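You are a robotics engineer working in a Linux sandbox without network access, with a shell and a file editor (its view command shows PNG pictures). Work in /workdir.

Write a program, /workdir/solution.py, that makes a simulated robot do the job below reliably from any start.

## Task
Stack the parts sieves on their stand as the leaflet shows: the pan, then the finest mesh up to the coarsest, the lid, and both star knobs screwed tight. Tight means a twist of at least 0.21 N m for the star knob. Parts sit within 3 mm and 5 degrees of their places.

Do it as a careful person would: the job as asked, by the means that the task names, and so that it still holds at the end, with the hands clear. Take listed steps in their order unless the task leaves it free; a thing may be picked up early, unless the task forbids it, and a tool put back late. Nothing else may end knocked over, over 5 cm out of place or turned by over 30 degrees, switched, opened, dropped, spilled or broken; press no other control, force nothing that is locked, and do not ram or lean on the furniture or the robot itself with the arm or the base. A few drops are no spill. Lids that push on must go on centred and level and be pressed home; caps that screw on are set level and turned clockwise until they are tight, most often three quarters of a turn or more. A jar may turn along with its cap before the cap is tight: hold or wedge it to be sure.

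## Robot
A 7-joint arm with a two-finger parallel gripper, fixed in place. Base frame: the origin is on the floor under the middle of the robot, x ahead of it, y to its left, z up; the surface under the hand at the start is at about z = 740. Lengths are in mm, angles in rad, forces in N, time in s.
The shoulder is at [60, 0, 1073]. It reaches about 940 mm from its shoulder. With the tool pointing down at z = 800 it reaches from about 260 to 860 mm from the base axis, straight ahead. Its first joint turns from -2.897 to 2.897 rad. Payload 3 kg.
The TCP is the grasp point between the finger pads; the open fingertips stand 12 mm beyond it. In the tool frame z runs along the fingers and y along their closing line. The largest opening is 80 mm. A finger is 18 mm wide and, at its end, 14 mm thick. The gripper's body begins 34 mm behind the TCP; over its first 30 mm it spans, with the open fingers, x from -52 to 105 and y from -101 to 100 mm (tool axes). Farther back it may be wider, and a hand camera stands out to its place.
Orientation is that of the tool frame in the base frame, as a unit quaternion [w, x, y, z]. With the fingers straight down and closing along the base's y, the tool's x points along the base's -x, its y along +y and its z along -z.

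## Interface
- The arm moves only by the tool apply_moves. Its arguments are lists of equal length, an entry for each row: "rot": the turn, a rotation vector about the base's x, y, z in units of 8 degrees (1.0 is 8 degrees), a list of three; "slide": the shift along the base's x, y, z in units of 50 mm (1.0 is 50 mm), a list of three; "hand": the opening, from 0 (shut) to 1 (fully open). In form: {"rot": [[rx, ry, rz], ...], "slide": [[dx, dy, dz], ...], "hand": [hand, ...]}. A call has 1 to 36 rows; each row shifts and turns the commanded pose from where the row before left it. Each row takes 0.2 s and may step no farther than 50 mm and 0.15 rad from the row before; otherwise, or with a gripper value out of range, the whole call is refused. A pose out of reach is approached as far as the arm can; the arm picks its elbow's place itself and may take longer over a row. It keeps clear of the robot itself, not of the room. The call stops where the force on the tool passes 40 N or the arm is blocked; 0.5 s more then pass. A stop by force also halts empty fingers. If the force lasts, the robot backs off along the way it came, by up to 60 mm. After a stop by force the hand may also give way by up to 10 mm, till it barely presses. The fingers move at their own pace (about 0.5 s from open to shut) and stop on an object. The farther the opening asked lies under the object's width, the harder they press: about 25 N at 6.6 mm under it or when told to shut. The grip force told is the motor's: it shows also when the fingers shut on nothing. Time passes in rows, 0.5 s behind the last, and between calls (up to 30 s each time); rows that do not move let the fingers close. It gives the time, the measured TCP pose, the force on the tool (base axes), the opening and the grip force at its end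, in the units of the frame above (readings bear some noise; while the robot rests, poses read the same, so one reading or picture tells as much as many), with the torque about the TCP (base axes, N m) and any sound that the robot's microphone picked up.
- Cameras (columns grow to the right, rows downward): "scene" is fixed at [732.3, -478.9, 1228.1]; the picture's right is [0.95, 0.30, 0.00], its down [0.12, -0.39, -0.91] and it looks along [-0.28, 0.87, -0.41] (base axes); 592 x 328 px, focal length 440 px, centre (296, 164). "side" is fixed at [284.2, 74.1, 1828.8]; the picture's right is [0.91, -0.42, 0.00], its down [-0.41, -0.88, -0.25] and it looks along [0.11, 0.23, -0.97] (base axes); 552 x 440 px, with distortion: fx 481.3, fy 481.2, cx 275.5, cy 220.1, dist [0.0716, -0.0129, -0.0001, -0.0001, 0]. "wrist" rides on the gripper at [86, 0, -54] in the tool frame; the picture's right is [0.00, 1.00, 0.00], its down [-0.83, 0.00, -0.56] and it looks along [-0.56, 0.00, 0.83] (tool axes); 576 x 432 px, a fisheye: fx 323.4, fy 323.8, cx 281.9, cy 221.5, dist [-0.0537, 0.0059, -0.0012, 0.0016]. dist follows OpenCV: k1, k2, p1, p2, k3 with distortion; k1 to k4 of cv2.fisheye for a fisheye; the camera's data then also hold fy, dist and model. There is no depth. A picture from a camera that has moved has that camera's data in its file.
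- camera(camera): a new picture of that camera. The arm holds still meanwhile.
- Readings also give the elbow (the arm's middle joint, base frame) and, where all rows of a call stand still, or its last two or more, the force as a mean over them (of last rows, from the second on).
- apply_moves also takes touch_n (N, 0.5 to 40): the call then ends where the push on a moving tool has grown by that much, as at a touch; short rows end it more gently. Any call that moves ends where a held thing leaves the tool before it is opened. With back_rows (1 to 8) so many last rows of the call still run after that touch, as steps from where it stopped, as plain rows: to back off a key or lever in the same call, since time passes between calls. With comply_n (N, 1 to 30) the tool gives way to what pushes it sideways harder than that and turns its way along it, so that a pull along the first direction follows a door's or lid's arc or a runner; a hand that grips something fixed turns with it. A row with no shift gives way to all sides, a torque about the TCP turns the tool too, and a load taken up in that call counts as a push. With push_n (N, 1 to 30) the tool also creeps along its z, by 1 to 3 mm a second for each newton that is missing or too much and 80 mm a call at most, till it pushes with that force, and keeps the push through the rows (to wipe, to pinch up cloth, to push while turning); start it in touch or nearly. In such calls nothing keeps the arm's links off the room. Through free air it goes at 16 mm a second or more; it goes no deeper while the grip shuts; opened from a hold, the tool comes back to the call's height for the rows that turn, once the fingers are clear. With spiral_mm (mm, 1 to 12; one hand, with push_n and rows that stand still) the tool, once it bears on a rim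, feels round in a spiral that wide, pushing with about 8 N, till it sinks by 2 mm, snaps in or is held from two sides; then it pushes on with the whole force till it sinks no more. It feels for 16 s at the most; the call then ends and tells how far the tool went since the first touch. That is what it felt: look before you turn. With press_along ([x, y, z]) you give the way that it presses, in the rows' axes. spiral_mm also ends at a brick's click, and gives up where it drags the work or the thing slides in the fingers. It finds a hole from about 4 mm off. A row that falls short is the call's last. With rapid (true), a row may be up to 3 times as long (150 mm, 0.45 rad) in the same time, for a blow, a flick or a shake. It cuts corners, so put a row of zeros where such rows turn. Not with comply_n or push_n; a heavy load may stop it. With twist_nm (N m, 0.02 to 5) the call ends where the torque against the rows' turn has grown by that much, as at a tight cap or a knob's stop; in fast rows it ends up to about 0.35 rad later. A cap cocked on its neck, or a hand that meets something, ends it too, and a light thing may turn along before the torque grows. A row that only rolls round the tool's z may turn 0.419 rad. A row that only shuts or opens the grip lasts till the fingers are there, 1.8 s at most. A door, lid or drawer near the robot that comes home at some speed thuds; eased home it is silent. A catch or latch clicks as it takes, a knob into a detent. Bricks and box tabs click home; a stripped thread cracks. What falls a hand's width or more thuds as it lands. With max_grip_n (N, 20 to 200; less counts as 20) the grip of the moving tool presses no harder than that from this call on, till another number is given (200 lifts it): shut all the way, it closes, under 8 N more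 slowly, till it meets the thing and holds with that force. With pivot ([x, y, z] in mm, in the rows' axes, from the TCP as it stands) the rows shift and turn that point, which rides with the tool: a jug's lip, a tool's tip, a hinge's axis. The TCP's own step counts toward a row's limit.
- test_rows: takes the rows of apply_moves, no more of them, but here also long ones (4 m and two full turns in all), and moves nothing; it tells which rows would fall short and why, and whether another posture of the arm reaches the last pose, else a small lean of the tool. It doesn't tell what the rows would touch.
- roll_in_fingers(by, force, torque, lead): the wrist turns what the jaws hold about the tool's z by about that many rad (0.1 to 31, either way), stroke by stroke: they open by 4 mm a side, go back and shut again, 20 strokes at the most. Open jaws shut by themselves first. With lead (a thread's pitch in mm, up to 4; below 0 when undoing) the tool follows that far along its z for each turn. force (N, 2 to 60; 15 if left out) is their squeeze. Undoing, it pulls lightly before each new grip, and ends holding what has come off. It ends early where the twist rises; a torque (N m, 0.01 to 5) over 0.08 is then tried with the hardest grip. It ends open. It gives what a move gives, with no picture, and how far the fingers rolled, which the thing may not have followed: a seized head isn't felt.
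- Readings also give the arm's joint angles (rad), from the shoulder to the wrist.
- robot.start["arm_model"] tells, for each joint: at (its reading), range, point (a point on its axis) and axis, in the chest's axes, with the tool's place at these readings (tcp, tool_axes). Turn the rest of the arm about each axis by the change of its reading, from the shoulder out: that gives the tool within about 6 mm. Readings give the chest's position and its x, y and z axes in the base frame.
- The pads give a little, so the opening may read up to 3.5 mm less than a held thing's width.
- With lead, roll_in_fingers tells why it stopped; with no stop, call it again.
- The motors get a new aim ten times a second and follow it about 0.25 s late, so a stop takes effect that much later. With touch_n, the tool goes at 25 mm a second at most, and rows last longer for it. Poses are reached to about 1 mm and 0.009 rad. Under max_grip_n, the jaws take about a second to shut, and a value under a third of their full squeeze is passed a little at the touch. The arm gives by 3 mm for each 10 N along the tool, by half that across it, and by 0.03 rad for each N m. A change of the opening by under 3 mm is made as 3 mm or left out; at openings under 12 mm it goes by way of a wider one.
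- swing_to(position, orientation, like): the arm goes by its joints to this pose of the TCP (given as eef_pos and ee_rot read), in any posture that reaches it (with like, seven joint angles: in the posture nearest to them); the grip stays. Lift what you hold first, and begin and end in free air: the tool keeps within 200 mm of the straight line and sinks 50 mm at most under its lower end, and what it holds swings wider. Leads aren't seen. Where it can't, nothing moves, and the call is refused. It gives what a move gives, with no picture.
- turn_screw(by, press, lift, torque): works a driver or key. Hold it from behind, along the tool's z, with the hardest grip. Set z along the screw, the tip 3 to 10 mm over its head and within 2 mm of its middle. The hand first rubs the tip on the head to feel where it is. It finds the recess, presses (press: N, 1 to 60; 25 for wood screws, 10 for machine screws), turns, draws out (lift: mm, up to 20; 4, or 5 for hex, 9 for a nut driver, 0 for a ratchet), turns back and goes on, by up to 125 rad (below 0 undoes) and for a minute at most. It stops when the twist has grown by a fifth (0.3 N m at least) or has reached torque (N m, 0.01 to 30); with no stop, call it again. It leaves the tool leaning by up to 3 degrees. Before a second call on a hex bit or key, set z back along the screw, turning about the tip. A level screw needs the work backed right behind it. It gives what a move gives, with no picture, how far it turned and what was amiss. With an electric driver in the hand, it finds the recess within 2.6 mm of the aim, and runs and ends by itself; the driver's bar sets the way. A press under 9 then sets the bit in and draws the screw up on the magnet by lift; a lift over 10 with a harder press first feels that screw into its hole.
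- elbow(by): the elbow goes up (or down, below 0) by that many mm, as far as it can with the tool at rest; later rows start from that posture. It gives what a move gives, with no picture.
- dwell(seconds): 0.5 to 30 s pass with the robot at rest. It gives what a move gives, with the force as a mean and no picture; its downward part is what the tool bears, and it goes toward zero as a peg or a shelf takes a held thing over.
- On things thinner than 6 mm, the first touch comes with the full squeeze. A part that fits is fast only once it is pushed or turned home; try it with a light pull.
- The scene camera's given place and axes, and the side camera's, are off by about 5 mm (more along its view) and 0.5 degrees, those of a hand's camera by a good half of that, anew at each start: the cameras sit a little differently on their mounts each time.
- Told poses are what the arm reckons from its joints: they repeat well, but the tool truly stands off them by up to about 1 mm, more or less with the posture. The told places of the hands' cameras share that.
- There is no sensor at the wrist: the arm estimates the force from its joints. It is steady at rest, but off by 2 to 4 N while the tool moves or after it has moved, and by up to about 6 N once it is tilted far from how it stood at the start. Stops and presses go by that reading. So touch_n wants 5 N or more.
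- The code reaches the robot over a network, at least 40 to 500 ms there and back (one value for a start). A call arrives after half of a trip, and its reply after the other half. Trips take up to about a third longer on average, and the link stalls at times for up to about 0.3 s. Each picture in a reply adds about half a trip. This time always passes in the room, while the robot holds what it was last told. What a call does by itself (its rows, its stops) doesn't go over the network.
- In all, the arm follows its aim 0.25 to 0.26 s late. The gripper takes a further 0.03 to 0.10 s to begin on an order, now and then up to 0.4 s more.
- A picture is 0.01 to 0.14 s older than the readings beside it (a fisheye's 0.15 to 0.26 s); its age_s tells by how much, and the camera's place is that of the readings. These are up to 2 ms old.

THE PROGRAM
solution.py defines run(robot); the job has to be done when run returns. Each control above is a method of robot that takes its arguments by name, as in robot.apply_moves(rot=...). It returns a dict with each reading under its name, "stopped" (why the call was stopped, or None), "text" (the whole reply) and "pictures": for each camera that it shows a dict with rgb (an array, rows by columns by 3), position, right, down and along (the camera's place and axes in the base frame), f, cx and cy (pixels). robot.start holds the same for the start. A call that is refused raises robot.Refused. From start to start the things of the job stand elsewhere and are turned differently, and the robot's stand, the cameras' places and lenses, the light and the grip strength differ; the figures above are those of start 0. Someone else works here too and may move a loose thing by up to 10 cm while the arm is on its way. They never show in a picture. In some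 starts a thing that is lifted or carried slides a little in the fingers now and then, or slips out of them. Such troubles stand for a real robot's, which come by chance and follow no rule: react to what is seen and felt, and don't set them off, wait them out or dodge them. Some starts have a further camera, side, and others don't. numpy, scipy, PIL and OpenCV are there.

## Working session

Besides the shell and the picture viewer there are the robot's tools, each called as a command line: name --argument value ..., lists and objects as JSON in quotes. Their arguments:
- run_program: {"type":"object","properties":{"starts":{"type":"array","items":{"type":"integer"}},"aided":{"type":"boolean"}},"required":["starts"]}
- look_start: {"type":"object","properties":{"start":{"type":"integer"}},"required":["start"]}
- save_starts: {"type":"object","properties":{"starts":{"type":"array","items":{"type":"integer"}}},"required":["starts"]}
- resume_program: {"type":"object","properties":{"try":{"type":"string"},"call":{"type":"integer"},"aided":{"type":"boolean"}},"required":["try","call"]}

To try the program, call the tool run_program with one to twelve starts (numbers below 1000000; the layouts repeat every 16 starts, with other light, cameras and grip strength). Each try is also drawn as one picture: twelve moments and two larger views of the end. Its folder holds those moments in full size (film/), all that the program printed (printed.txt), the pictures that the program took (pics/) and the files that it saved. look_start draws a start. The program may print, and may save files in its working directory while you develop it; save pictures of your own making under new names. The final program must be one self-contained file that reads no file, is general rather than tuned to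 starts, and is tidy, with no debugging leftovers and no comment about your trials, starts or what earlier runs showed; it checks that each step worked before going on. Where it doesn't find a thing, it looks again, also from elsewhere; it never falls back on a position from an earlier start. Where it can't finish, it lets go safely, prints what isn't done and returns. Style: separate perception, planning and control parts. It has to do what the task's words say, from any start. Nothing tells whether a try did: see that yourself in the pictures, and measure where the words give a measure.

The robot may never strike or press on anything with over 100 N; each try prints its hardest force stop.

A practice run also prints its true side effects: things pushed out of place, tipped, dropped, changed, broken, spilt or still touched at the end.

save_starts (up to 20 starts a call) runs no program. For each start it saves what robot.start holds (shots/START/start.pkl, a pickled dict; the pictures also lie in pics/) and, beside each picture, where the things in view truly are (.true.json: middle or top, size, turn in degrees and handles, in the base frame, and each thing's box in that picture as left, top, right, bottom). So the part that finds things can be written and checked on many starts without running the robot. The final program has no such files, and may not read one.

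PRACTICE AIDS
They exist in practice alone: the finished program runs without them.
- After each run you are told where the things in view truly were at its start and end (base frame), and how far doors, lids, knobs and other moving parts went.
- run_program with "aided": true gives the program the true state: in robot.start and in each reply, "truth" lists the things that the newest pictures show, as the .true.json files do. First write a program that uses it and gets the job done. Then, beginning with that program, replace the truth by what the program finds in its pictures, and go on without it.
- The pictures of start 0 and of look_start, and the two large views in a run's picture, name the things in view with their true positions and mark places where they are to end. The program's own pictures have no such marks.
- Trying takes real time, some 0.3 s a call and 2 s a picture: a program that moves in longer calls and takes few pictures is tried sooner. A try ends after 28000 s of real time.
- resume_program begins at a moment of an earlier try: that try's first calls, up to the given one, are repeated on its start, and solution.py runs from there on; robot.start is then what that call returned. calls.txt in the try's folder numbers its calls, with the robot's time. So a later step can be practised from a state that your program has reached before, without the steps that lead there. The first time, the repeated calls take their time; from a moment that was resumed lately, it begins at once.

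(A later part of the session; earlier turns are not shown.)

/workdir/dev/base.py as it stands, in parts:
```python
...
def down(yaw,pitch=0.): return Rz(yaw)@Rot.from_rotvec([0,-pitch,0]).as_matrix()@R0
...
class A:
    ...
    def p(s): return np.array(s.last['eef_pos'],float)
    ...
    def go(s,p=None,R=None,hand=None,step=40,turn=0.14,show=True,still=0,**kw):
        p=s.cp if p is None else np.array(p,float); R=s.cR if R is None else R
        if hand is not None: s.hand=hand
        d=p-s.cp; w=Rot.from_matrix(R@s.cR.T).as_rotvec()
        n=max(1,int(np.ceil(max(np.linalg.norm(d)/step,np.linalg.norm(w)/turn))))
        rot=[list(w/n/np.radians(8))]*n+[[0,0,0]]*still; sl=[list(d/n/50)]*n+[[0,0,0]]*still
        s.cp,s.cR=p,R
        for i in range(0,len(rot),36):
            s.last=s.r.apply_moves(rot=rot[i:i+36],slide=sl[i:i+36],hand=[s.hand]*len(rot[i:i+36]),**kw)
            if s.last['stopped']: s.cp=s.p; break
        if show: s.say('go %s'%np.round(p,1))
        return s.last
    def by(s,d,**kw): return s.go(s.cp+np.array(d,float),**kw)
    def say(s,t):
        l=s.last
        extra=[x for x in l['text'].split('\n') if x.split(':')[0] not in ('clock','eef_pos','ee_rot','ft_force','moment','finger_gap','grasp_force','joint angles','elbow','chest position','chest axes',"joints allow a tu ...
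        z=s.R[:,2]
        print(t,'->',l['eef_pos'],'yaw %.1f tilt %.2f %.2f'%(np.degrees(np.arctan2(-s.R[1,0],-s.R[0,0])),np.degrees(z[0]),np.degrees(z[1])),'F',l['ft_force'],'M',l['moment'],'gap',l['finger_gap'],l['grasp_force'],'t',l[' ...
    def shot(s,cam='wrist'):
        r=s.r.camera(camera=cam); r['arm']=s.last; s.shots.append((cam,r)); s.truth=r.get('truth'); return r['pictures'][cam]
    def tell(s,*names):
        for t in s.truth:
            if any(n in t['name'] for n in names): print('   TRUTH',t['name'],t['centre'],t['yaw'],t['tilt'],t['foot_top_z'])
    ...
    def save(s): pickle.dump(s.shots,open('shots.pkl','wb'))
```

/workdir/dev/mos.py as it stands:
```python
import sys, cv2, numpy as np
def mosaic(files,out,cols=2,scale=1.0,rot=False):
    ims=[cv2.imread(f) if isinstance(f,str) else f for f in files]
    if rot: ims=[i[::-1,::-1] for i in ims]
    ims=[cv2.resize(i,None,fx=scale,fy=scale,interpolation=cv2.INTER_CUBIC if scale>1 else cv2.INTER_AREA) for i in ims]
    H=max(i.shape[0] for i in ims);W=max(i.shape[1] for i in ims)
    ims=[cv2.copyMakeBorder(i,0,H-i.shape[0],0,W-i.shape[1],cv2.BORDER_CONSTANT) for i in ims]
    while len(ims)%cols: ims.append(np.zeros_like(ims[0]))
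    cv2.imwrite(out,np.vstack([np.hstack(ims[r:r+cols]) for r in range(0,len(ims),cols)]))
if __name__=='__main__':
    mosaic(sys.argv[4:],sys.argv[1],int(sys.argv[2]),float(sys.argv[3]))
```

resume_program --try "004_start0" --call 128 --aided true

```text
start 0: the program ran to its end; ended at 253 s after 65 calls; force stops 0; side effects: sv knob2 is still touched; picture: runs/005_start0/film.png
truly, at the start (base frame, mm): grey catch pan middle [504.0, 171.0, 759.0], turned -83.0 degrees; yellow fine sieve middle [103.0, 611.0, 759.0], turned -41.0 degrees; green medium sieve middle [688.0, 231.0, 759.0], turned 24.0 degrees; red coarse sieve middle [228.0, 487.0, 759.0], turned 122.0 degrees; blue sieve lid middle [284.0, 665.0, 761.0], turned -53.0 degrees; star knob middle [453.0, 554.0, 749.0], turned 59.0 degrees; star knob middle [671.0, 96.0, 749.0], turned 30.0 degrees; sieve stand middle [435.0, 407.0, 825.0], turned -45.0 degrees; leaflet middle [703.0, 588.0, 873.0], turned -30.0 degrees
truly, at the end (base frame, mm): grey catch pan middle [434.0, 406.0, 773.0], turned -60.0 degrees; yellow fine sieve middle [433.0, 407.0, 805.0], turned -81.0 degrees; green medium sieve middle [434.0, 407.0, 837.0], turned 48.0 degrees; red coarse sieve middle [434.0, 406.0, 869.0], turned 96.0 degrees; blue sieve lid middle [435.0, 406.0, 903.0], turned -44.0 degrees; star knob middle [453.0, 554.0, 749.0], turned 59.0 degrees; star knob middle [491.0, 350.0, 924.0], turned 45.0 degrees; sieve stand middle [435.0, 406.0, 825.0], turned -45.0 degrees; leaflet middle [703.0, 588.0, 873.0], turned -30.0 degrees
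lid [434.0, 406.0, 926.0] -44.0 0 [904.0, 948.0]
go [434.  406.5 910. ] -> [434.2, 407.2, 913.2] yaw 44.9 tilt 0.00 0.00 F [1.4, -0.3, -0.1] M [-0.06, -0.04, -0.01] gap 21.6 25.0 t 213.1 stopped in row 13: the force on the tool changed by as much  
go [434.2 407.2 913.2] -> [435.5, 406.0, 913.2] yaw 47.0 tilt -0.27 -0.24 F [1.6, 7.9, 4.5] M [-0.07, -0.27, -0.36] gap 21.6 24.9 t 230.3  ['the tool went since the first touch: [1.5, -1.1, 0.1]']
   TRUTH blue sieve lid [435.0, 406.0, 903.0] -44.0 0 [882.0, 925.0]
go [435.5 406.  913.2] -> [435.4, 406.0, 913.2] yaw 47.0 tilt -0.33 -0.39 F [-0.2, -0.3, -0.7] M [-0.08, -0.11, 0.05] gap 55.6 0.0 t 232.3  
go [435.5 406.  963.2] -> [434.8, 402.2, 959.0] yaw 47.5 tilt -0.79 -0.47 F [-0.2, 0.1, -0.8] M [-0.03, -0.11, -0.01] gap 55.6 0.1 t 234.3  
   TRUTH blue sieve lid [435.0, 406.0, 903.0] -44.0 0 [882.0, 925.0]
go [ 434.   406.5 1000. ] -> [433.5, 402.8, 995.6] yaw 47.5 tilt -0.75 -0.58 F [0.4, 0.1, 0.1] M [0.01, 0.05, 0.03] gap 55.6 0.0 t 235.3  
go [ 669.7   95.8 1000. ] -> [670.0, 91.1, 996.7] yaw 31.1 tilt -0.85 -0.36 F [-0.5, -0.5, -0.9] M [-0.04, -0.01, 0.03] gap 47.6 0.0 t 237.9  
go [669.7  95.8 800. ] -> [669.5, 91.7, 796.1] yaw 30.6 tilt -0.60 -0.40 F [0.0, -0.2, 0.5] M [-0.02, -0.02, -0.02] gap 47.6 0.1 t 239.9  
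go [669.7  95.8 755. ] -> [669.6, 92.2, 752.5] yaw 30.6 tilt -0.60 -0.40 F [-3.0, -1.6, 3.4] M [0.14, -0.17, 0.19] gap 47.6 0.0 t 241.7  
go [669.7  95.8 755. ] -> [670.3, 91.9, 752.9] yaw 30.5 tilt -0.30 -0.20 F [0.0, -1.8, 3.0] M [0.08, -0.03, 0.08] gap 27.6 24.9 t 243.1  
   TRUTH star knob [453.0, 554.0, 749.0] 59.0 0 [740.0, 758.0]
   TRUTH star knob [673.0, 94.0, 749.0] 30.0 0 [740.0, 758.0]
go [ 669.7   95.8 1000. ] -> [668.9, 91.7, 996.2] yaw 30.5 tilt -0.60 -0.40 F [0.4, 1.3, 0.1] M [-0.12, -0.15, 0.01] gap 27.6 24.7 t 245.8  
go [ 488.8  351.7 1000. ] -> [489.1, 346.7, 995.9] yaw 46.0 tilt -0.69 -0.42 F [-0.5, 0.3, 0.8] M [0.07, -0.06, 0.13] gap 27.6 24.9 t 248.7  
go [488.8 351.7 945. ] -> [489.1, 347.5, 941.2] yaw 46.0 tilt -0.69 -0.42 F [1.3, -1.6, 1.1] M [0.13, 0.08, 0.09] gap 27.6 25.6 t 250.9  
   TRUTH star knob [453.0, 554.0, 749.0] 59.0 0 [740.0, 758.0]
   TRUTH star knob [491.0, 350.0, 937.0] 45.0 0 [928.0, 946.0]
go [488.8 351.7 932. ] -> [488.8, 347.4, 928.0] yaw 46.0 tilt -0.69 -0.42 F [0.9, 0.0, -0.5] M [-0.06, 0.08, 0.05] gap 27.6 25.6 t 252.2  
   TRUTH star knob [453.0, 554.0, 749.0] 59.0 0 [740.0, 758.0]
   TRUTH star knob [491.0, 350.0, 924.0] 45.0 0 [915.0, 933.0]
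```

```bash
cd /workdir; head -34 runs/005_start0/printed.txt | sed 's/: the force on the tool changed.*//' | cut -c1-190; ls runs/005_start0/pics | grep png | tr '\n' ' '; tail -22 runs/005_start0/calls.txt | tr '\n' ';'; python3 dev/mos.py tmp/a.png 3 1 $(ls runs/005_start0/pics/*wrist.png | sed -n '3p;4p;5p;6p;8p;9p;11p;12p;13p')
```

```text
go [ 283.   664.5 1000. ] -> [283.7, 665.0, 1000.1] yaw 36.4 tilt 0.04 -0.11 F [0.6, 0.5, -1.4] M [0.02, 0.01, -0.08] gap 56.4 0.0 t 150.6  
go [283.  664.5 830. ] -> [283.4, 664.7, 829.8] yaw 36.4 tilt -0.07 0.22 F [0.2, -0.8, 0.0] M [0.13, 0.01, 0.03] gap 56.4 0.1 t 152.3  
go [283.  664.5 774. ] -> [283.8, 664.7, 774.1] yaw 36.4 tilt -0.07 0.22 F [-0.5, -0.1, 0.4] M [-0.11, -0.17, -0.02] gap 56.4 0.1 t 153.9  
go [283.  664.5 774. ] -> [283.7, 664.6, 773.6] yaw 36.4 tilt -0.04 0.11 F [0.0, 0.6, -0.2] M [-0.19, -0.16, 0.0] gap 21.6 24.4 t 155.3  
   TRUTH blue sieve lid [284.0, 665.0, 764.0] -53.0 0 [742.0, 786.0]
go [ 283.   664.5 1000. ] -> [283.7, 664.2, 999.7] yaw 36.4 tilt -0.07 0.22 F [-1.5, 0.3, -1.4] M [-0.03, -0.27, 0.01] gap 21.6 24.9 t 158.5  
go [ 434.   406.5 1000. ] -> [434.9, 406.6, 1000.0] yaw 45.0 tilt 0.17 0.19 F [0.0, -0.1, -0.4] M [-0.11, -0.12, 0.13] gap 21.6 24.9 t 160.7  
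go [434.  406.5 960. ] -> [434.6, 407.1, 959.9] yaw 45.0 tilt 0.21 0.09 F [0.5, -0.3, -0.8] M [-0.06, -0.15, 0.07] gap 21.6 25.1 t 161.9  
   TRUTH blue sieve lid [434.0, 407.0, 950.0] -44.0 0 [928.0, 972.0]
go [434.  406.5 945. ] -> [434.5, 406.7, 944.5] yaw 45.0 tilt 0.21 0.09 F [-0.7, 0.2, -1.7] M [-0.06, -0.21, -0.02] gap 21.6 24.7 t 163.2  
   TRUTH blue sieve lid [434.0, 407.0, 935.0] -44.0 0 [913.0, 957.0]
go [434.  406.5 936. ] -> [434.6, 407.0, 935.9] yaw 45.0 tilt 0.21 0.09 F [-0.7, 0.6, -0.3] M [-0.06, -0.11, -0.11] gap 21.6 24.9 t 164.6  
   TRUTH blue sieve lid [434.0, 407.0, 926.0] -44.0 0 [904.0, 948.0]
offset 0 0
go [434.  406.5 910. ] -> [434.7, 407.2, 913.1] yaw 45.0 tilt 0.11 0.04 F [-0.4, 0.8, 0.6] M [-0.08, 0.05, 0.1] gap 21.6 25.3 t 169.2 stopped in row 13
offset 1 0
go [433.3 405.8 910. ] -> [433.7, 405.9, 928.7] yaw 45.2 tilt -0.31 0.74 F [-0.4, 0.3, 0.3] M [0.06, -0.05, 0.05] gap 21.6 24.5 t 173.5 stopped in row 7
offset 2 0
go [432.6 405.1 910. ] -> [433.0, 405.2, 928.8] yaw 45.2 tilt -0.22 0.53 F [-0.6, -0.8, 2.1] M [0.17, -0.11, 0.16] gap 21.6 25.2 t 177.2 stopped in row 7
offset -1 0
go [434.7 407.2 910. ] -> [434.4, 407.0, 913.3] yaw 44.7 tilt 0.00 0.00 F [0.2, -0.5, 0.8] M [0.09, -0.01, 0.07] gap 21.6 25.1 t 182.2 stopped in row 13
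offset -2 0
go [435.4 407.9 910. ] -> [435.2, 407.1, 912.9] yaw 44.7 tilt -0.11 -0.04 F [-0.5, -1.1, -0.3] M [0.07, -0.06, 0.07] gap 21.6 25.3 t 188.1 stopped in row 13
offset 0 1
go [434.7 405.8 910. ] -> [434.6, 406.5, 913.4] yaw 44.7 tilt 0.00 0.00 F [-0.9, 1.6, 1.6] M [-0.28, -0.23, 0.09] gap 21.6 25.1 t 193.9 stopped in row 13
offset 0 2
go [435.4 405.1 910. ] -> [435.6, 405.6, 913.1] yaw 44.7 tilt 0.00 0.00 F [0.5, 0.4, 0.6] M [-0.01, 0.08, 0.04] gap 21.6 24.8 t 199.7 stopped in row 13
offset 0 -1
go [433.3 407.2 910. ] -> [433.6, 406.9, 929.2] yaw 44.9 tilt -0.04 0.11 F [0.8, 1.0, 1.1] M [-0.02, -0.16, -0.04] gap 21.6 25.3 t 203.9 stopped in row 6
offset 0 -2
go [432.6 407.9 910. ] -> [432.4, 407.9, 929.8] yaw 45.0 tilt 0.00 0.00 F [-2.1, 0.2, 1.8] M [-0.01, -0.25, 0.08] gap 21.6 24.8 t 207.4 stopped in row 6
go [434.  406.5 936. ] -> [434.0, 406.2, 935.7] yaw 45.0 tilt -0.04 0.11 F [1.3, 1.1, -2.0] M [-0.01, 0.1, 0.04] gap 21.6 25.3 t 209.6  
   TRUTH blue sieve lid [434.0, 406.0, 926.0] -44.0 0 [904.0, 948.0]
go [434.  406.5 910. ] -> [434.2, 407.2, 913.2] yaw 44.9 tilt 0.00 0.00 F [1.4, -0.3, -0.1] M [-0.06, -0.04, -0.01] gap 21.6 25.0 t 213.1 stopped in row 13
156_wrist.png 160_wrist.png 164_wrist.png 166_wrist.png 169_wrist.png 170_scene.png 203_wrist.png 207_wrist.png 210_wrist.png 211_scene.png 215_wrist.png 218_wrist.png 223_wrist.png 225_wrist.png 226_scene.png 172 209.7 s camera;173 213.1 s apply_moves;174 230.3 s apply_moves;175 230.4 s camera;176 232.3 s apply_moves;177 234.3 s apply_moves;178 234.3 s camera;179 234.5 s camera;180 235.3 s apply_moves;181 237.9 s apply_moves;182 239.9 s apply_moves;183 240.0 s camera;184 241.7 s apply_moves;185 243.1 s apply_moves;186 243.2 s camera;187 245.8 s apply_moves;188 248.7 s apply_moves;189 250.9 s apply_moves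;190 251.0 s camera;191 252.2 s apply_moves;192 252.3 s camera;193 252.5 s camera;
```

View /workdir/tmp/a.png

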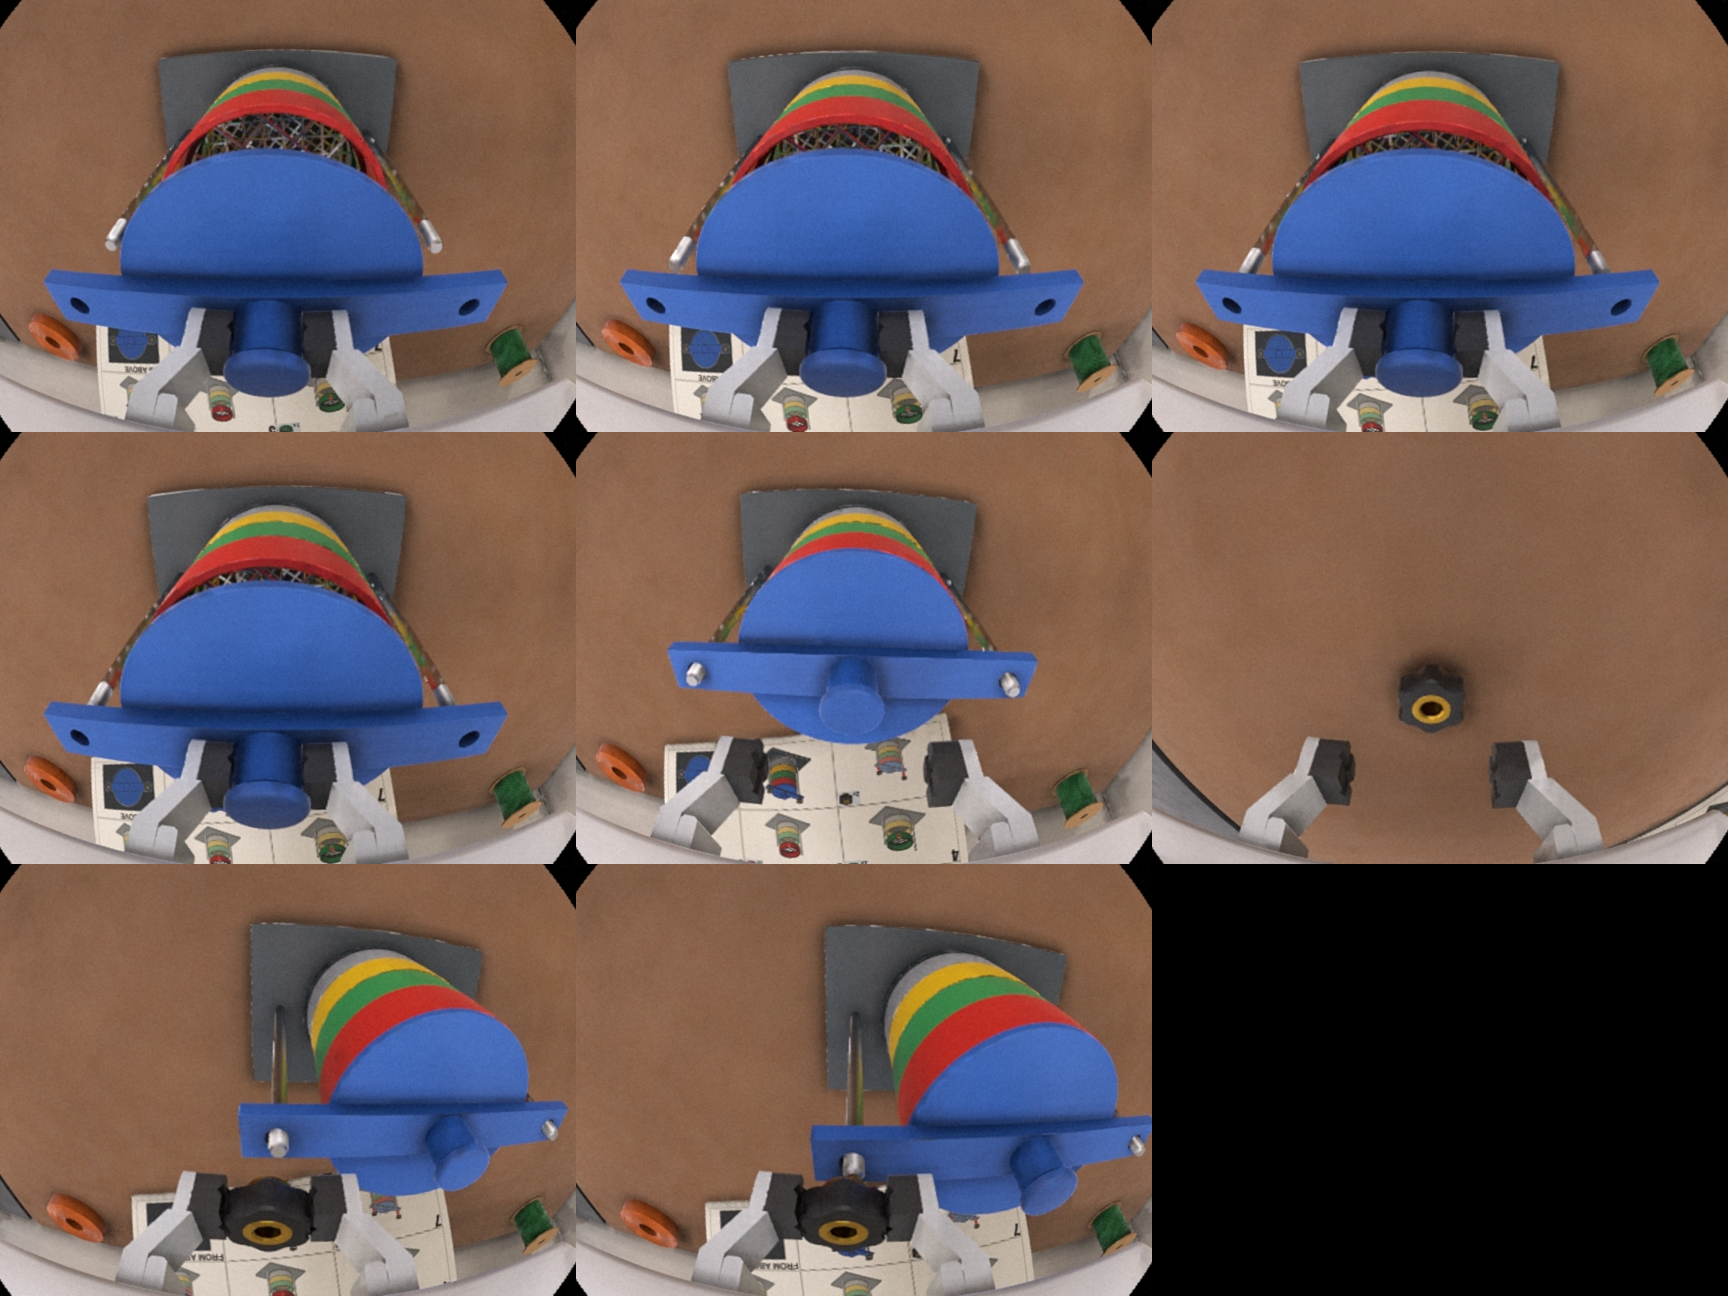

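```bash
cd /workdir; cat > dev/ex5.py <<'EOF'
def run(robot):
    a=A(robot,0.6)
    S=np.array([434.8,406.4,0]); front=np.array([-1,-1,0])/2**.5; side=np.array([1,-1,0])/2**.5
    def fine(p,R=None):
        for i in range(4):
            a.go(p,R,show=False,still=1)
            e=np.array(p)-a.p
            if np.linalg.norm(e[:2])<0.35: break
            a.cp=a.p; a.by([0,0,2],show=False)
        a.say('fine %d'%i)
    K=np.array([670.5,96,0])
    a.go(K+[0,0,1000],down(rad(30)),hand=0.6); a.go(K+[0,0,800],still=2); a.shot()
    fine(K+[0,0,756]); a.go(hand=0,still=2); a.shot(); a.tell('knob')
    a.go(K+[0,0,1000],step=25); 
    Q=S+77.5*side
    a.go(Q+[0,0,1000],down(rad(160)))
    a.go(Q+[0,0,945],still=2); a.shot(); a.tell('knob')
    fine(Q+[0,0,930]); a.shot(); a.tell('knob')
    a.go(Q+[0,0,910],step=1.5,touch_n=6); a.shot(); a.tell('knob')
    for i in range(5):
        a.last=robot.apply_moves(rot=[[0,0,-1]]*5,slide=[[0,0,0]]*5,hand=[0]*5,push_n=5,twist_nm=0.3); a.say('turn'); a.shot(); a.tell('knob')
    a.save()
EOF
cat dev/base.py dev/ex5.py > solution.py
```

```text
(no output)
```

resume_program --try "005_start0" --call 180 --aided true

```text
start 0: the program ran to its end; ended at 263 s after 26 calls; force stops 0; side effects: sv stand is still touched; picture: runs/006_start0/film.png
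truly, at the start (base frame, mm): grey catch pan middle [504.0, 171.0, 759.0], turned -83.0 degrees; yellow fine sieve middle [103.0, 611.0, 759.0], turned -41.0 degrees; green medium sieve middle [688.0, 231.0, 759.0], turned 24.0 degrees; red coarse sieve middle [228.0, 487.0, 759.0], turned 122.0 degrees; blue sieve lid middle [284.0, 665.0, 761.0], turned -53.0 degrees; star knob middle [453.0, 554.0, 749.0], turned 59.0 degrees; star knob middle [671.0, 96.0, 749.0], turned 30.0 degrees; sieve stand middle [435.0, 407.0, 825.0], turned -45.0 degrees; leaflet middle [703.0, 588.0, 873.0], turned -30.0 degrees
truly, at the end (base frame, mm): grey catch pan middle [434.0, 406.0, 773.0], turned -59.0 degrees; yellow fine sieve middle [434.0, 406.0, 805.0], turned -80.0 degrees; green medium sieve middle [434.0, 406.0, 837.0], turned 49.0 degrees; red coarse sieve middle [435.0, 407.0, 869.0], turned 98.0 degrees; blue sieve lid middle [435.0, 406.0, 903.0], turned -46.0 degrees; star knob middle [453.0, 554.0, 749.0], turned 59.0 degrees; star knob middle [712.0, 79.0, 749.0], turned 100.0 degrees; sieve stand middle [435.0, 407.0, 825.0], turned -45.0 degrees; leaflet middle [703.0, 588.0, 873.0], turned -30.0 degrees
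40.0, 758.0]
   TRUTH star knob [671.0, 96.0, 749.0] 30.0 0 [740.0, 758.0]
go [ 670.5   96.  1000. ] -> [670.6, 95.9, 861.7] yaw 29.9 tilt -0.22 -0.06 F [-0.7, 1.0, 1.4] M [-0.14, -0.2, -0.01] gap 0.0 17.3 t 243.5 stopped in row 5: the held thing left the tool; the commande 
go [ 489.6  351.6 1000. ] -> [490.6, 351.1, 999.5] yaw 160.1 tilt 0.50 -0.44 F [0.1, 0.0, -1.0] M [0.04, -0.06, -0.02] gap 0.0 17.3 t 247.5  
go [489.6 351.6 945. ] -> [489.8, 351.0, 944.2] yaw 159.9 tilt 0.39 -0.42 F [0.7, -0.2, 0.2] M [-0.07, 0.02, 0.1] gap 0.0 17.4 t 248.9  
   TRUTH star knob [453.0, 554.0, 749.0] 59.0 0 [740.0, 758.0]
   TRUTH star knob [712.0, 79.0, 749.0] 100.0 180 [740.0, 758.0]
fine 1 -> [489.9, 351.5, 929.7] yaw 159.9 tilt 0.39 -0.42 F [0.9, 0.0, 1.9] M [-0.01, 0.03, 0.04] gap 0.0 17.4 t 251.8  
   TRUTH star knob [453.0, 554.0, 749.0] 59.0 0 [740.0, 758.0]
   TRUTH star knob [712.0, 79.0, 749.0] 100.0 180 [740.0, 758.0]
go [489.6 351.6 910. ] -> [489.9, 352.5, 922.0] yaw 159.9 tilt 0.39 -0.42 F [-0.2, -0.6, 1.6] M [0.09, -0.17, 0.04] gap 0.0 17.3 t 254.3 stopped in row 9: the force on the tool changed by as much a 
   TRUTH star knob [453.0, 554.0, 749.0] 59.0 0 [740.0, 758.0]
   TRUTH star knob [712.0, 79.0, 749.0] 100.0 180 [740.0, 758.0]
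turn -> [489.3, 351.8, 921.8] yaw 119.6 tilt 0.12 -0.47 F [0.6, -2.0, 5.2] M [0.16, 0.12, 0.1] gap 0.0 17.6 t 256.1  
   TRUTH star knob [453.0, 554.0, 749.0] 59.0 0 [740.0, 758.0]
   TRUTH star knob [712.0, 79.0, 749.0] 100.0 180 [740.0, 758.0]
turn -> [489.7, 351.7, 921.8] yaw 79.4 tilt -0.18 -0.15 F [0.5, -0.8, 3.7] M [0.06, -0.09, 0.02] gap 0.0 17.3 t 257.8  
   TRUTH star knob [453.0, 554.0, 749.0] 59.0 0 [740.0, 758.0]
   TRUTH star knob [712.0, 79.0, 749.0] 100.0 180 [740.0, 758.0]
turn -> [489.5, 351.7, 921.8] yaw 39.9 tilt -0.36 -0.01 F [-2.2, -0.7, 4.7] M [0.02, -0.13, 0.06] gap 0.0 17.8 t 259.5  
   TRUTH star knob [453.0, 554.0, 749.0] 59.0 0 [740.0, 758.0]
   TRUTH star knob [712.0, 79.0, 749.0] 100.0 180 [740.0, 758.0]
turn -> [489.7, 351.8, 921.8] yaw -0.2 tilt -0.34 0.00 F [-0.3, -0.6, 7.3] M [-0.01, -0.05, -0.01] gap 0.0 17.2 t 261.3  
   TRUTH star knob [453.0, 554.0, 749.0] 59.0 0 [740.0, 758.0]
   TRUTH star knob [712.0, 79.0, 749.0] 100.0 180 [740.0, 758.0]
turn -> [489.6, 351.7, 921.8] yaw -40.5 tilt -0.11 0.04 F [0.0, 0.2, 7.3] M [-0.08, 0.01, -0.02] gap 0.0 17.6 t 263.0  
   TRUTH star knob [453.0, 554.0, 749.0] 59.0 0 [740.0, 758.0]
   TRUTH star knob [712.0, 79.0, 749.0] 100.0 180 [740.0, 758.0]
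```

```bash
cd /workdir; head -8 runs/006_start0/printed.txt | cut -c1-250; ls runs/006_start0/pics | grep png | tr '\n' ' '; cat runs/006_start0/calls.txt | sed -n '179,195p' | tr '\n' ';'; python3 dev/mos.py tmp/a.png 3 1 $(ls runs/006_start0/pics/*wrist.png | sed -n '1p;2p;3p')
```

```text
go [ 670.5   96.  1000. ] -> [671.4, 95.8, 1000.7] yaw 29.9 tilt -0.39 0.13 F [1.2, 0.9, 0.8] M [-0.11, 0.12, -0.03] gap 47.6 0.0 t 237.1  
go [670.5  96.  800. ] -> [670.5, 96.5, 799.5] yaw 29.9 tilt -0.22 -0.06 F [-0.5, 1.2, 0.2] M [-0.2, -0.08, 0.1] gap 47.6 0.1 t 239.1  
fine 0 -> [670.5, 95.7, 756.3] yaw 29.8 tilt -0.33 -0.09 F [-0.1, 1.5, 1.9] M [-0.15, -0.1, 0.06] gap 47.6 0.0 t 240.5  
go [670.5  96.  756. ] -> [670.5, 95.8, 756.3] yaw 29.9 tilt -0.22 -0.06 F [-0.1, 1.6, 1.8] M [-0.14, -0.11, 0.05] gap 27.6 24.4 t 241.9  
   TRUTH star knob [453.0, 554.0, 749.0] 59.0 0 [740.0, 758.0]
   TRUTH star knob [671.0, 96.0, 749.0] 30.0 0 [740.0, 758.0]
go [ 670.5   96.  1000. ] -> [670.6, 95.9, 861.7] yaw 29.9 tilt -0.22 -0.06 F [-0.7, 1.0, 1.4] M [-0.14, -0.2, -0.01] gap 0.0 17.3 t 243.5 stopped in row 5: the held thing left the tool; the commande 
go [ 489.6  351.6 1000. ] -> [490.6, 351.1, 999.5] yaw 160.1 tilt 0.50 -0.44 F [0.1, 0.0, -1.0] M [0.04, -0.06, -0.02] gap 0.0 17.3 t 247.5  
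216_wrist.png 220_wrist.png 224_wrist.png 228_wrist.png 230_wrist.png 233_wrist.png 235_wrist.png 237_wrist.png 239_wrist.png 241_wrist.png 179 233.7 s camera;180 234.5 s apply_moves;181 237.1 s apply_moves;182 239.1 s apply_moves;183 239.2 s camera;184 240.5 s apply_moves;185 241.9 s apply_moves;186 241.9 s camera;187 243.5 s apply_moves;188 247.5 s apply_moves;189 248.9 s apply_moves;190 249.0 s camera;191 250.0 s apply_moves;192 250.8 s apply_moves;193 251.8 s apply_moves;194 251.9 s camera;195 254.3 s apply_moves;
```

View /workdir/tmp/a.png

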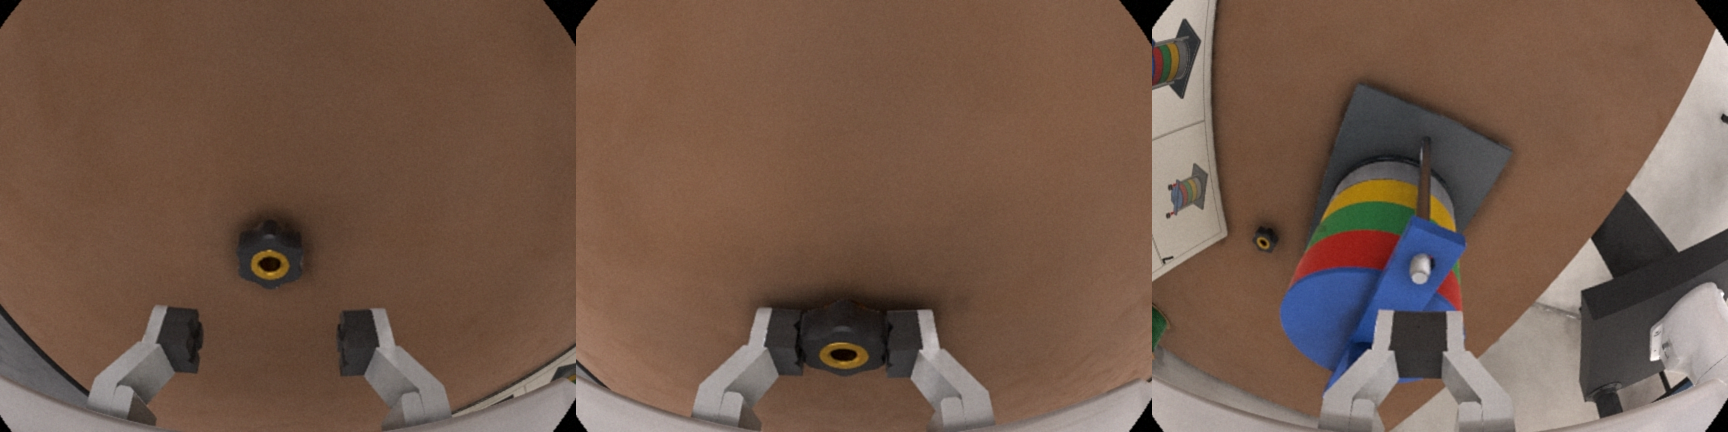

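```bash
cd /workdir; sed -i 's/fine(K+\[0,0,756\])/fine(K+[0,0,754])/' dev/ex5.py; cat dev/base.py dev/ex5.py > solution.py
```

```text
(no output)
```

resume_program --try "005_start0" --call 180 --aided true

```text
start 0: the program ran to its end; ended at 267 s after 30 calls; force stops 0; side effects: sv stand is still touched; picture: runs/007_start0/film.png
truly, at the start (base frame, mm): grey catch pan middle [504.0, 171.0, 759.0], turned -83.0 degrees; yellow fine sieve middle [103.0, 611.0, 759.0], turned -41.0 degrees; green medium sieve middle [688.0, 231.0, 759.0], turned 24.0 degrees; red coarse sieve middle [228.0, 487.0, 759.0], turned 122.0 degrees; blue sieve lid middle [284.0, 665.0, 761.0], turned -53.0 degrees; star knob middle [453.0, 554.0, 749.0], turned 59.0 degrees; star knob middle [671.0, 96.0, 749.0], turned 30.0 degrees; sieve stand middle [435.0, 407.0, 825.0], turned -45.0 degrees; leaflet middle [703.0, 588.0, 873.0], turned -30.0 degrees
truly, at the end (base frame, mm): grey catch pan middle [434.0, 406.0, 773.0], turned -59.0 degrees; yellow fine sieve middle [434.0, 406.0, 805.0], turned -80.0 degrees; green medium sieve middle [434.0, 406.0, 837.0], turned 49.0 degrees; red coarse sieve middle [435.0, 407.0, 869.0], turned 98.0 degrees; blue sieve lid middle [435.0, 406.0, 903.0], turned -46.0 degrees; star knob middle [453.0, 554.0, 749.0], turned 59.0 degrees; star knob middle [567.0, 244.0, 749.0], turned 109.0 degrees; sieve stand middle [435.0, 407.0, 825.0], turned -45.0 degrees; leaflet middle [703.0, 588.0, 873.0], turned -30.0 degrees
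0, 758.0]
   TRUTH star knob [671.0, 97.0, 749.0] 30.0 0 [740.0, 758.0]
go [ 670.5   96.  1000. ] -> [670.5, 96.6, 1000.4] yaw 29.9 tilt -0.22 -0.06 F [0.2, 0.0, -0.4] M [-0.1, -0.12, 0.1] gap 27.6 25.1 t 244.6  
go [ 489.6  351.6 1000. ] -> [548.2, 269.6, 999.8] yaw 118.6 tilt 0.31 0.08 F [-0.1, 0.1, -0.3] M [0.04, -0.08, -0.01] gap 0.0 16.9 t 247.5 stopped in row 12: the held thing left the tool; the command ['heard: thud']
go [489.6 351.6 945. ] -> [489.7, 351.2, 944.9] yaw 118.6 tilt 0.35 -0.08 F [-0.4, 0.6, 0.6] M [-0.06, -0.13, 0.01] gap 0.0 17.0 t 249.1  
   TRUTH star knob [453.0, 554.0, 749.0] 59.0 0 [740.0, 758.0]
   TRUTH star knob [567.0, 244.0, 749.0] 109.0 0 [740.0, 758.0]
fine 3 -> [489.6, 351.3, 930.4] yaw 118.5 tilt 0.31 0.08 F [1.7, 0.2, 1.0] M [0.09, 0.14, 0.01] gap 0.0 17.5 t 255.6  
   TRUTH star knob [453.0, 554.0, 749.0] 59.0 0 [740.0, 758.0]
   TRUTH star knob [567.0, 244.0, 749.0] 109.0 0 [740.0, 758.0]
go [489.6 351.6 910. ] -> [490.1, 351.8, 921.7] yaw 118.6 tilt 0.31 0.08 F [0.5, 0.0, 0.2] M [0.11, 0.01, 0.09] gap 0.0 17.3 t 258.1 stopped in row 9: the force on the tool changed by as much a 
   TRUTH star knob [453.0, 554.0, 749.0] 59.0 0 [740.0, 758.0]
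   TRUTH star knob [567.0, 244.0, 749.0] 109.0 0 [740.0, 758.0]
turn -> [490.1, 351.8, 921.7] yaw 78.3 tilt 0.40 -0.12 F [0.0, -1.9, 7.2] M [0.04, 0.21, 0.06] gap 0.0 16.8 t 259.9  
   TRUTH star knob [453.0, 554.0, 749.0] 59.0 0 [740.0, 758.0]
   TRUTH star knob [567.0, 244.0, 749.0] 109.0 0 [740.0, 758.0]
turn -> [489.5, 351.7, 921.8] yaw 38.5 tilt 0.29 -0.14 F [-0.5, 0.3, 5.3] M [-0.19, -0.04, 0.01] gap 0.0 17.2 t 261.6  
   TRUTH star knob [453.0, 554.0, 749.0] 59.0 0 [740.0, 758.0]
   TRUTH star knob [567.0, 244.0, 749.0] 109.0 0 [740.0, 758.0]
turn -> [489.3, 351.9, 921.7] yaw -1.5 tilt -0.35 -0.22 F [-3.2, -0.2, 5.6] M [0.0, -0.14, -0.05] gap 0.0 17.1 t 263.4  
   TRUTH star knob [453.0, 554.0, 749.0] 59.0 0 [740.0, 758.0]
   TRUTH star knob [567.0, 244.0, 749.0] 109.0 0 [740.0, 758.0]
turn -> [489.1, 351.7, 921.7] yaw -41.7 tilt -0.40 -0.09 F [-1.5, 0.9, 6.3] M [-0.03, -0.15, 0.0] gap 0.0 17.2 t 265.5  
   TRUTH star knob [453.0, 554.0, 749.0] 59.0 0 [740.0, 758.0]
   TRUTH star knob [567.0, 244.0, 749.0] 109.0 0 [740.0, 758.0]
turn -> [489.5, 352.0, 921.7] yaw -81.5 tilt -0.25 0.06 F [0.4, 0.9, 3.6] M [-0.05, -0.04, -0.01] gap 0.0 16.9 t 267.2  
   TRUTH star knob [453.0, 554.0, 749.0] 59.0 0 [740.0, 758.0]
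   TRUTH star knob [567.0, 244.0, 749.0] 109.0 0 [740.0, 758.0]
```

```bash
cd /workdir; cat > dev/ex6.py <<'EOF'
def run(robot):
    a=A(robot,0.6)
    def knob():
        return [t for t in a.truth if 'knob' in t['name'] and t['centre'][1]<300][0]
    K=np.array([670.5,96,0])
    a.go(K+[0,0,1000],down(rad(30)),hand=0.6); a.go(K+[0,0,800],still=2); a.shot()
    for trial in range(3):
        t=knob(); K=np.array([*t['centre'][:2],0.]); yaw=(t['yaw']+30)%60-30
        print('trial',trial,t)
        a.go(K+[0,0,800],down(rad(yaw)),hand=0.6,show=False)
        a.go(K+[0,0,754],step=15,show=False); a.go(hand=0,still=2)
        a.go(K+[0,0,800],step=15,show=False)
        for i in range(12):
            r=a.go([600+150*(i%2),60,800+i*2],down(rad(yaw+60*(i%2))),show=False,still=1); a.shot(); t=knob()
            print(r['clock'],np.round((t['centre']-a.p)@a.R,1),t['tilt'],r['finger_gap'],r['grasp_force'],r['stopped'])
            if r['finger_gap']<10: break
        else:
            a.go([650,80,800],down(rad(yaw)),show=False); a.go([650,80,754],step=10,show=False)
        a.go(hand=0.6,still=2,show=False); a.go([650,80,850],down(0),still=2,show=False); a.shot()
    a.save()
EOF
cat dev/base.py dev/ex6.py > solution.py
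```

```text
(no output)
```

resume_program --try "005_start0" --call 180 --aided true

```text
start 0: the program ran to its end; ended at 325 s after 74 calls; force stops 0; side effects: none; picture: runs/008_start0/film.png
truly, at the start (base frame, mm): grey catch pan middle [504.0, 171.0, 759.0], turned -83.0 degrees; yellow fine sieve middle [103.0, 611.0, 759.0], turned -41.0 degrees; green medium sieve middle [688.0, 231.0, 759.0], turned 24.0 degrees; red coarse sieve middle [228.0, 487.0, 759.0], turned 122.0 degrees; blue sieve lid middle [284.0, 665.0, 761.0], turned -53.0 degrees; star knob middle [453.0, 554.0, 749.0], turned 59.0 degrees; star knob middle [671.0, 96.0, 749.0], turned 30.0 degrees; sieve stand middle [435.0, 407.0, 825.0], turned -45.0 degrees; leaflet middle [703.0, 588.0, 873.0], turned -30.0 degrees
truly, at the end (base frame, mm): grey catch pan middle [434.0, 406.0, 773.0], turned -59.0 degrees; yellow fine sieve middle [434.0, 406.0, 805.0], turned -80.0 degrees; green medium sieve middle [434.0, 406.0, 837.0], turned 49.0 degrees; red coarse sieve middle [435.0, 407.0, 869.0], turned 98.0 degrees; blue sieve lid middle [435.0, 406.0, 903.0], turned -46.0 degrees; star knob middle [453.0, 554.0, 749.0], turned 59.0 degrees; star knob middle [643.0, 60.0, 749.0], turned 80.0 degrees; sieve stand middle [435.0, 407.0, 825.0], turned -45.0 degrees
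go [ 670.5   96.  1000. ] -> [671.1, 96.0, 999.7] yaw 29.9 tilt -0.25 0.05 F [1.1, 1.3, 1.2] M [-0.17, 0.1, -0.01] gap 47.6 0.0 t 237.1  
go [670.5  96.  800. ] -> [671.0, 96.9, 800.1] yaw 29.9 tilt -0.22 -0.06 F [-0.7, 1.7, -0.3] M [-0.2, -0.08, 0.12] gap 47.6 0.1 t 239.1  
trial 0 {'name': 'star knob', 'centre': [671.0, 96.0, 749.0], 'size': [29.0, 28.0, 18.0], 'yaw': 30.0, 'tilt': 0, 'foot_top_z': [740.0, 758.0]}
go [671.  96. 754.] -> [671.8, 96.6, 753.7] yaw -30.1 tilt 0.11 -0.03 F [0.2, 0.8, 1.0] M [-0.05, -0.04, -0.02] gap 28.6 24.9 t 244.2  
246.8 [1.  0.1 4.2] 0 28.6 24.7 None
249.4 [0.3 0.4 4.7] 0 28.6 25.3 None
251.9 [0.5 0.2 4.3] 0 28.6 24.8 None
254.4 [0.2 0.  4.6] 0 28.6 25.4 None
257.0 [-0.2 -0.1  4.6] 0 28.6 25.4 None
259.5 [-0.   0.1  4.9] 0 28.6 25.0 None
262.1 [0.7 0.3 4.7] 0 28.6 25.1 None
264.6 [0.1 0.5 4.9] 0 28.6 25.0 None
267.1 [ 0.5 -0.5  4.8] 0 28.6 24.6 None
269.7 [-0.   0.1  4.7] 0 28.6 24.9 None
271.5 [-34.3  10.8  67.6] 0 0.0 19.8 stopped in row 7: the held thing left the tool; the commanded pose is now the measured one
trial 1 {'name': 'star knob', 'centre': [668.0, 60.0, 749.0], 'size': [29.0, 28.0, 18.0], 'yaw': 70.0, 'tilt': 0, 'foot_top_z': [740.0, 758.0]}
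go [668.  60. 754.] -> [667.7, 60.1, 753.8] yaw 21.8 tilt 0.29 0.29 F [0.9, -0.1, 0.0] M [-0.05, 0.04, -0.03] gap 28.6 24.7 t 279.4  
282.0 [-0.4 -0.4  5. ] 0 28.6 25.3 None
284.5 [-0.4  0.2  4.3] 0 28.6 24.9 None
287.1 [-0.2  0.4  5.2] 0 28.6 25.0 None
289.6 [-0.3  0.2  4.6] 0 28.6 25.1 None
292.1 [-0.4  0.2  5. ] 0 28.6 25.6 None
294.7 [-0.8  0.1  5. ] 0 28.6 24.8 None
297.2 [-0.3  0.3  4.5] 0 28.6 24.7 None
299.8 [-0.5  0.6  5. ] 0 28.6 25.5 None
302.0 [-32.6 -13.9  63. ] 0 0.0 19.8 stopped in row 8: the held thing left the tool; the commanded pose is now the measured one
trial 2 {'name': 'star knob', 'centre': [638.0, 60.0, 749.0], 'size': [29.0, 28.0, 18.0], 'yaw': 73.0, 'tilt': 0, 'foot_top_z': [740.0, 758.0]}
go [638.  60. 754.] -> [638.3, 59.8, 753.4] yaw 25.8 tilt -0.08 0.34 F [-0.2, -0.1, 0.7] M [0.08, -0.15, 0.07] gap 28.4 24.9 t 309.0  
311.5 [ 0.1 -0.1  4.3] 0 28.4 24.9 None
314.0 [0.1 0.5 4. ] 0 28.4 24.7 None
316.5 [0.1 0.4 4.7] 0 28.4 25.1 None
319.1 [-0.3  0.3  4.2] 0 28.4 24.4 None
321.3 [-30.4 -17.4  58. ] 0 0.0 19.7 stopped in row 8: the held thing left the tool; the commanded pose is now the measured one
```

```bash
cd /workdir; sed -i "s/if s.last\['stopped'\]: s.cp=s.p; break/if s.last['stopped']: s.sync(); break/" dev/base.py; cat > dev/ex7.py <<'EOF'
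def run(robot):
    a=A(robot,0.6); T=robot.start['truth']
    ks=[t for t in T if 'knob' in t['name']]
    k=min(ks,key=lambda t:np.hypot(t['centre'][0]-60,t['centre'][1]))
    def now(t):
        c=[x for x in a.last['truth'] if x['name']==t['name']]
        return min(c,key=lambda x:np.linalg.norm(np.array(x['centre'])-a.p)) if c else None
    for t in (k,[t for t in T if 'yellow' in t['name']][0]):
        c=np.array([*t['centre'][:2],0.]); b=np.arctan2(c[1],c[0]-60); u=-np.array([np.cos(b),np.sin(b),0])
        if t is k: g=c; yaw=np.degrees(b); yaw+=(t['yaw']-yaw+30)%60-30; z=754
        else: g=c+54*u; yaw=np.degrees(b)+90; z=770
        a.go([*a.p[:2],1020],show=False); a.go(g+[0,0,1020],down(rad(yaw)),hand=0.55,show=False); a.go(g+[0,0,820],show=False,still=1); a.shot()
        a.go(g+[0,0,z],step=15,show=False); a.go(hand=0,still=2,show=False)
        out=[]; t0=a.last['clock']; prev=None
        for i in range(20):
            r=a.go(g+[0,0,z+(40 if i%2 else 140)],step=15,show=False); x=now(t)
            rel=np.round((x['centre']-a.p)@a.R)
            if prev is None or abs(rel-prev).max()>1 or r['stopped']: out.append((round(r['clock']-t0),rel.tolist(),x['tilt'],r['finger_gap'],(r['stopped'] or '')[:45])); prev=rel
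            if r['finger_gap']<1: break
        else: a.go(g+[0,0,z],step=10,show=False)
        print(t['name'],round(a.last['clock']-t0),a.last['grasp_force'],out)
        a.go(hand=0.55,still=2,show=False); a.go(g+[0,0,850],show=False)
EOF
cat dev/base.py dev/ex7.py > solution.py
```

```text
(no output)
```

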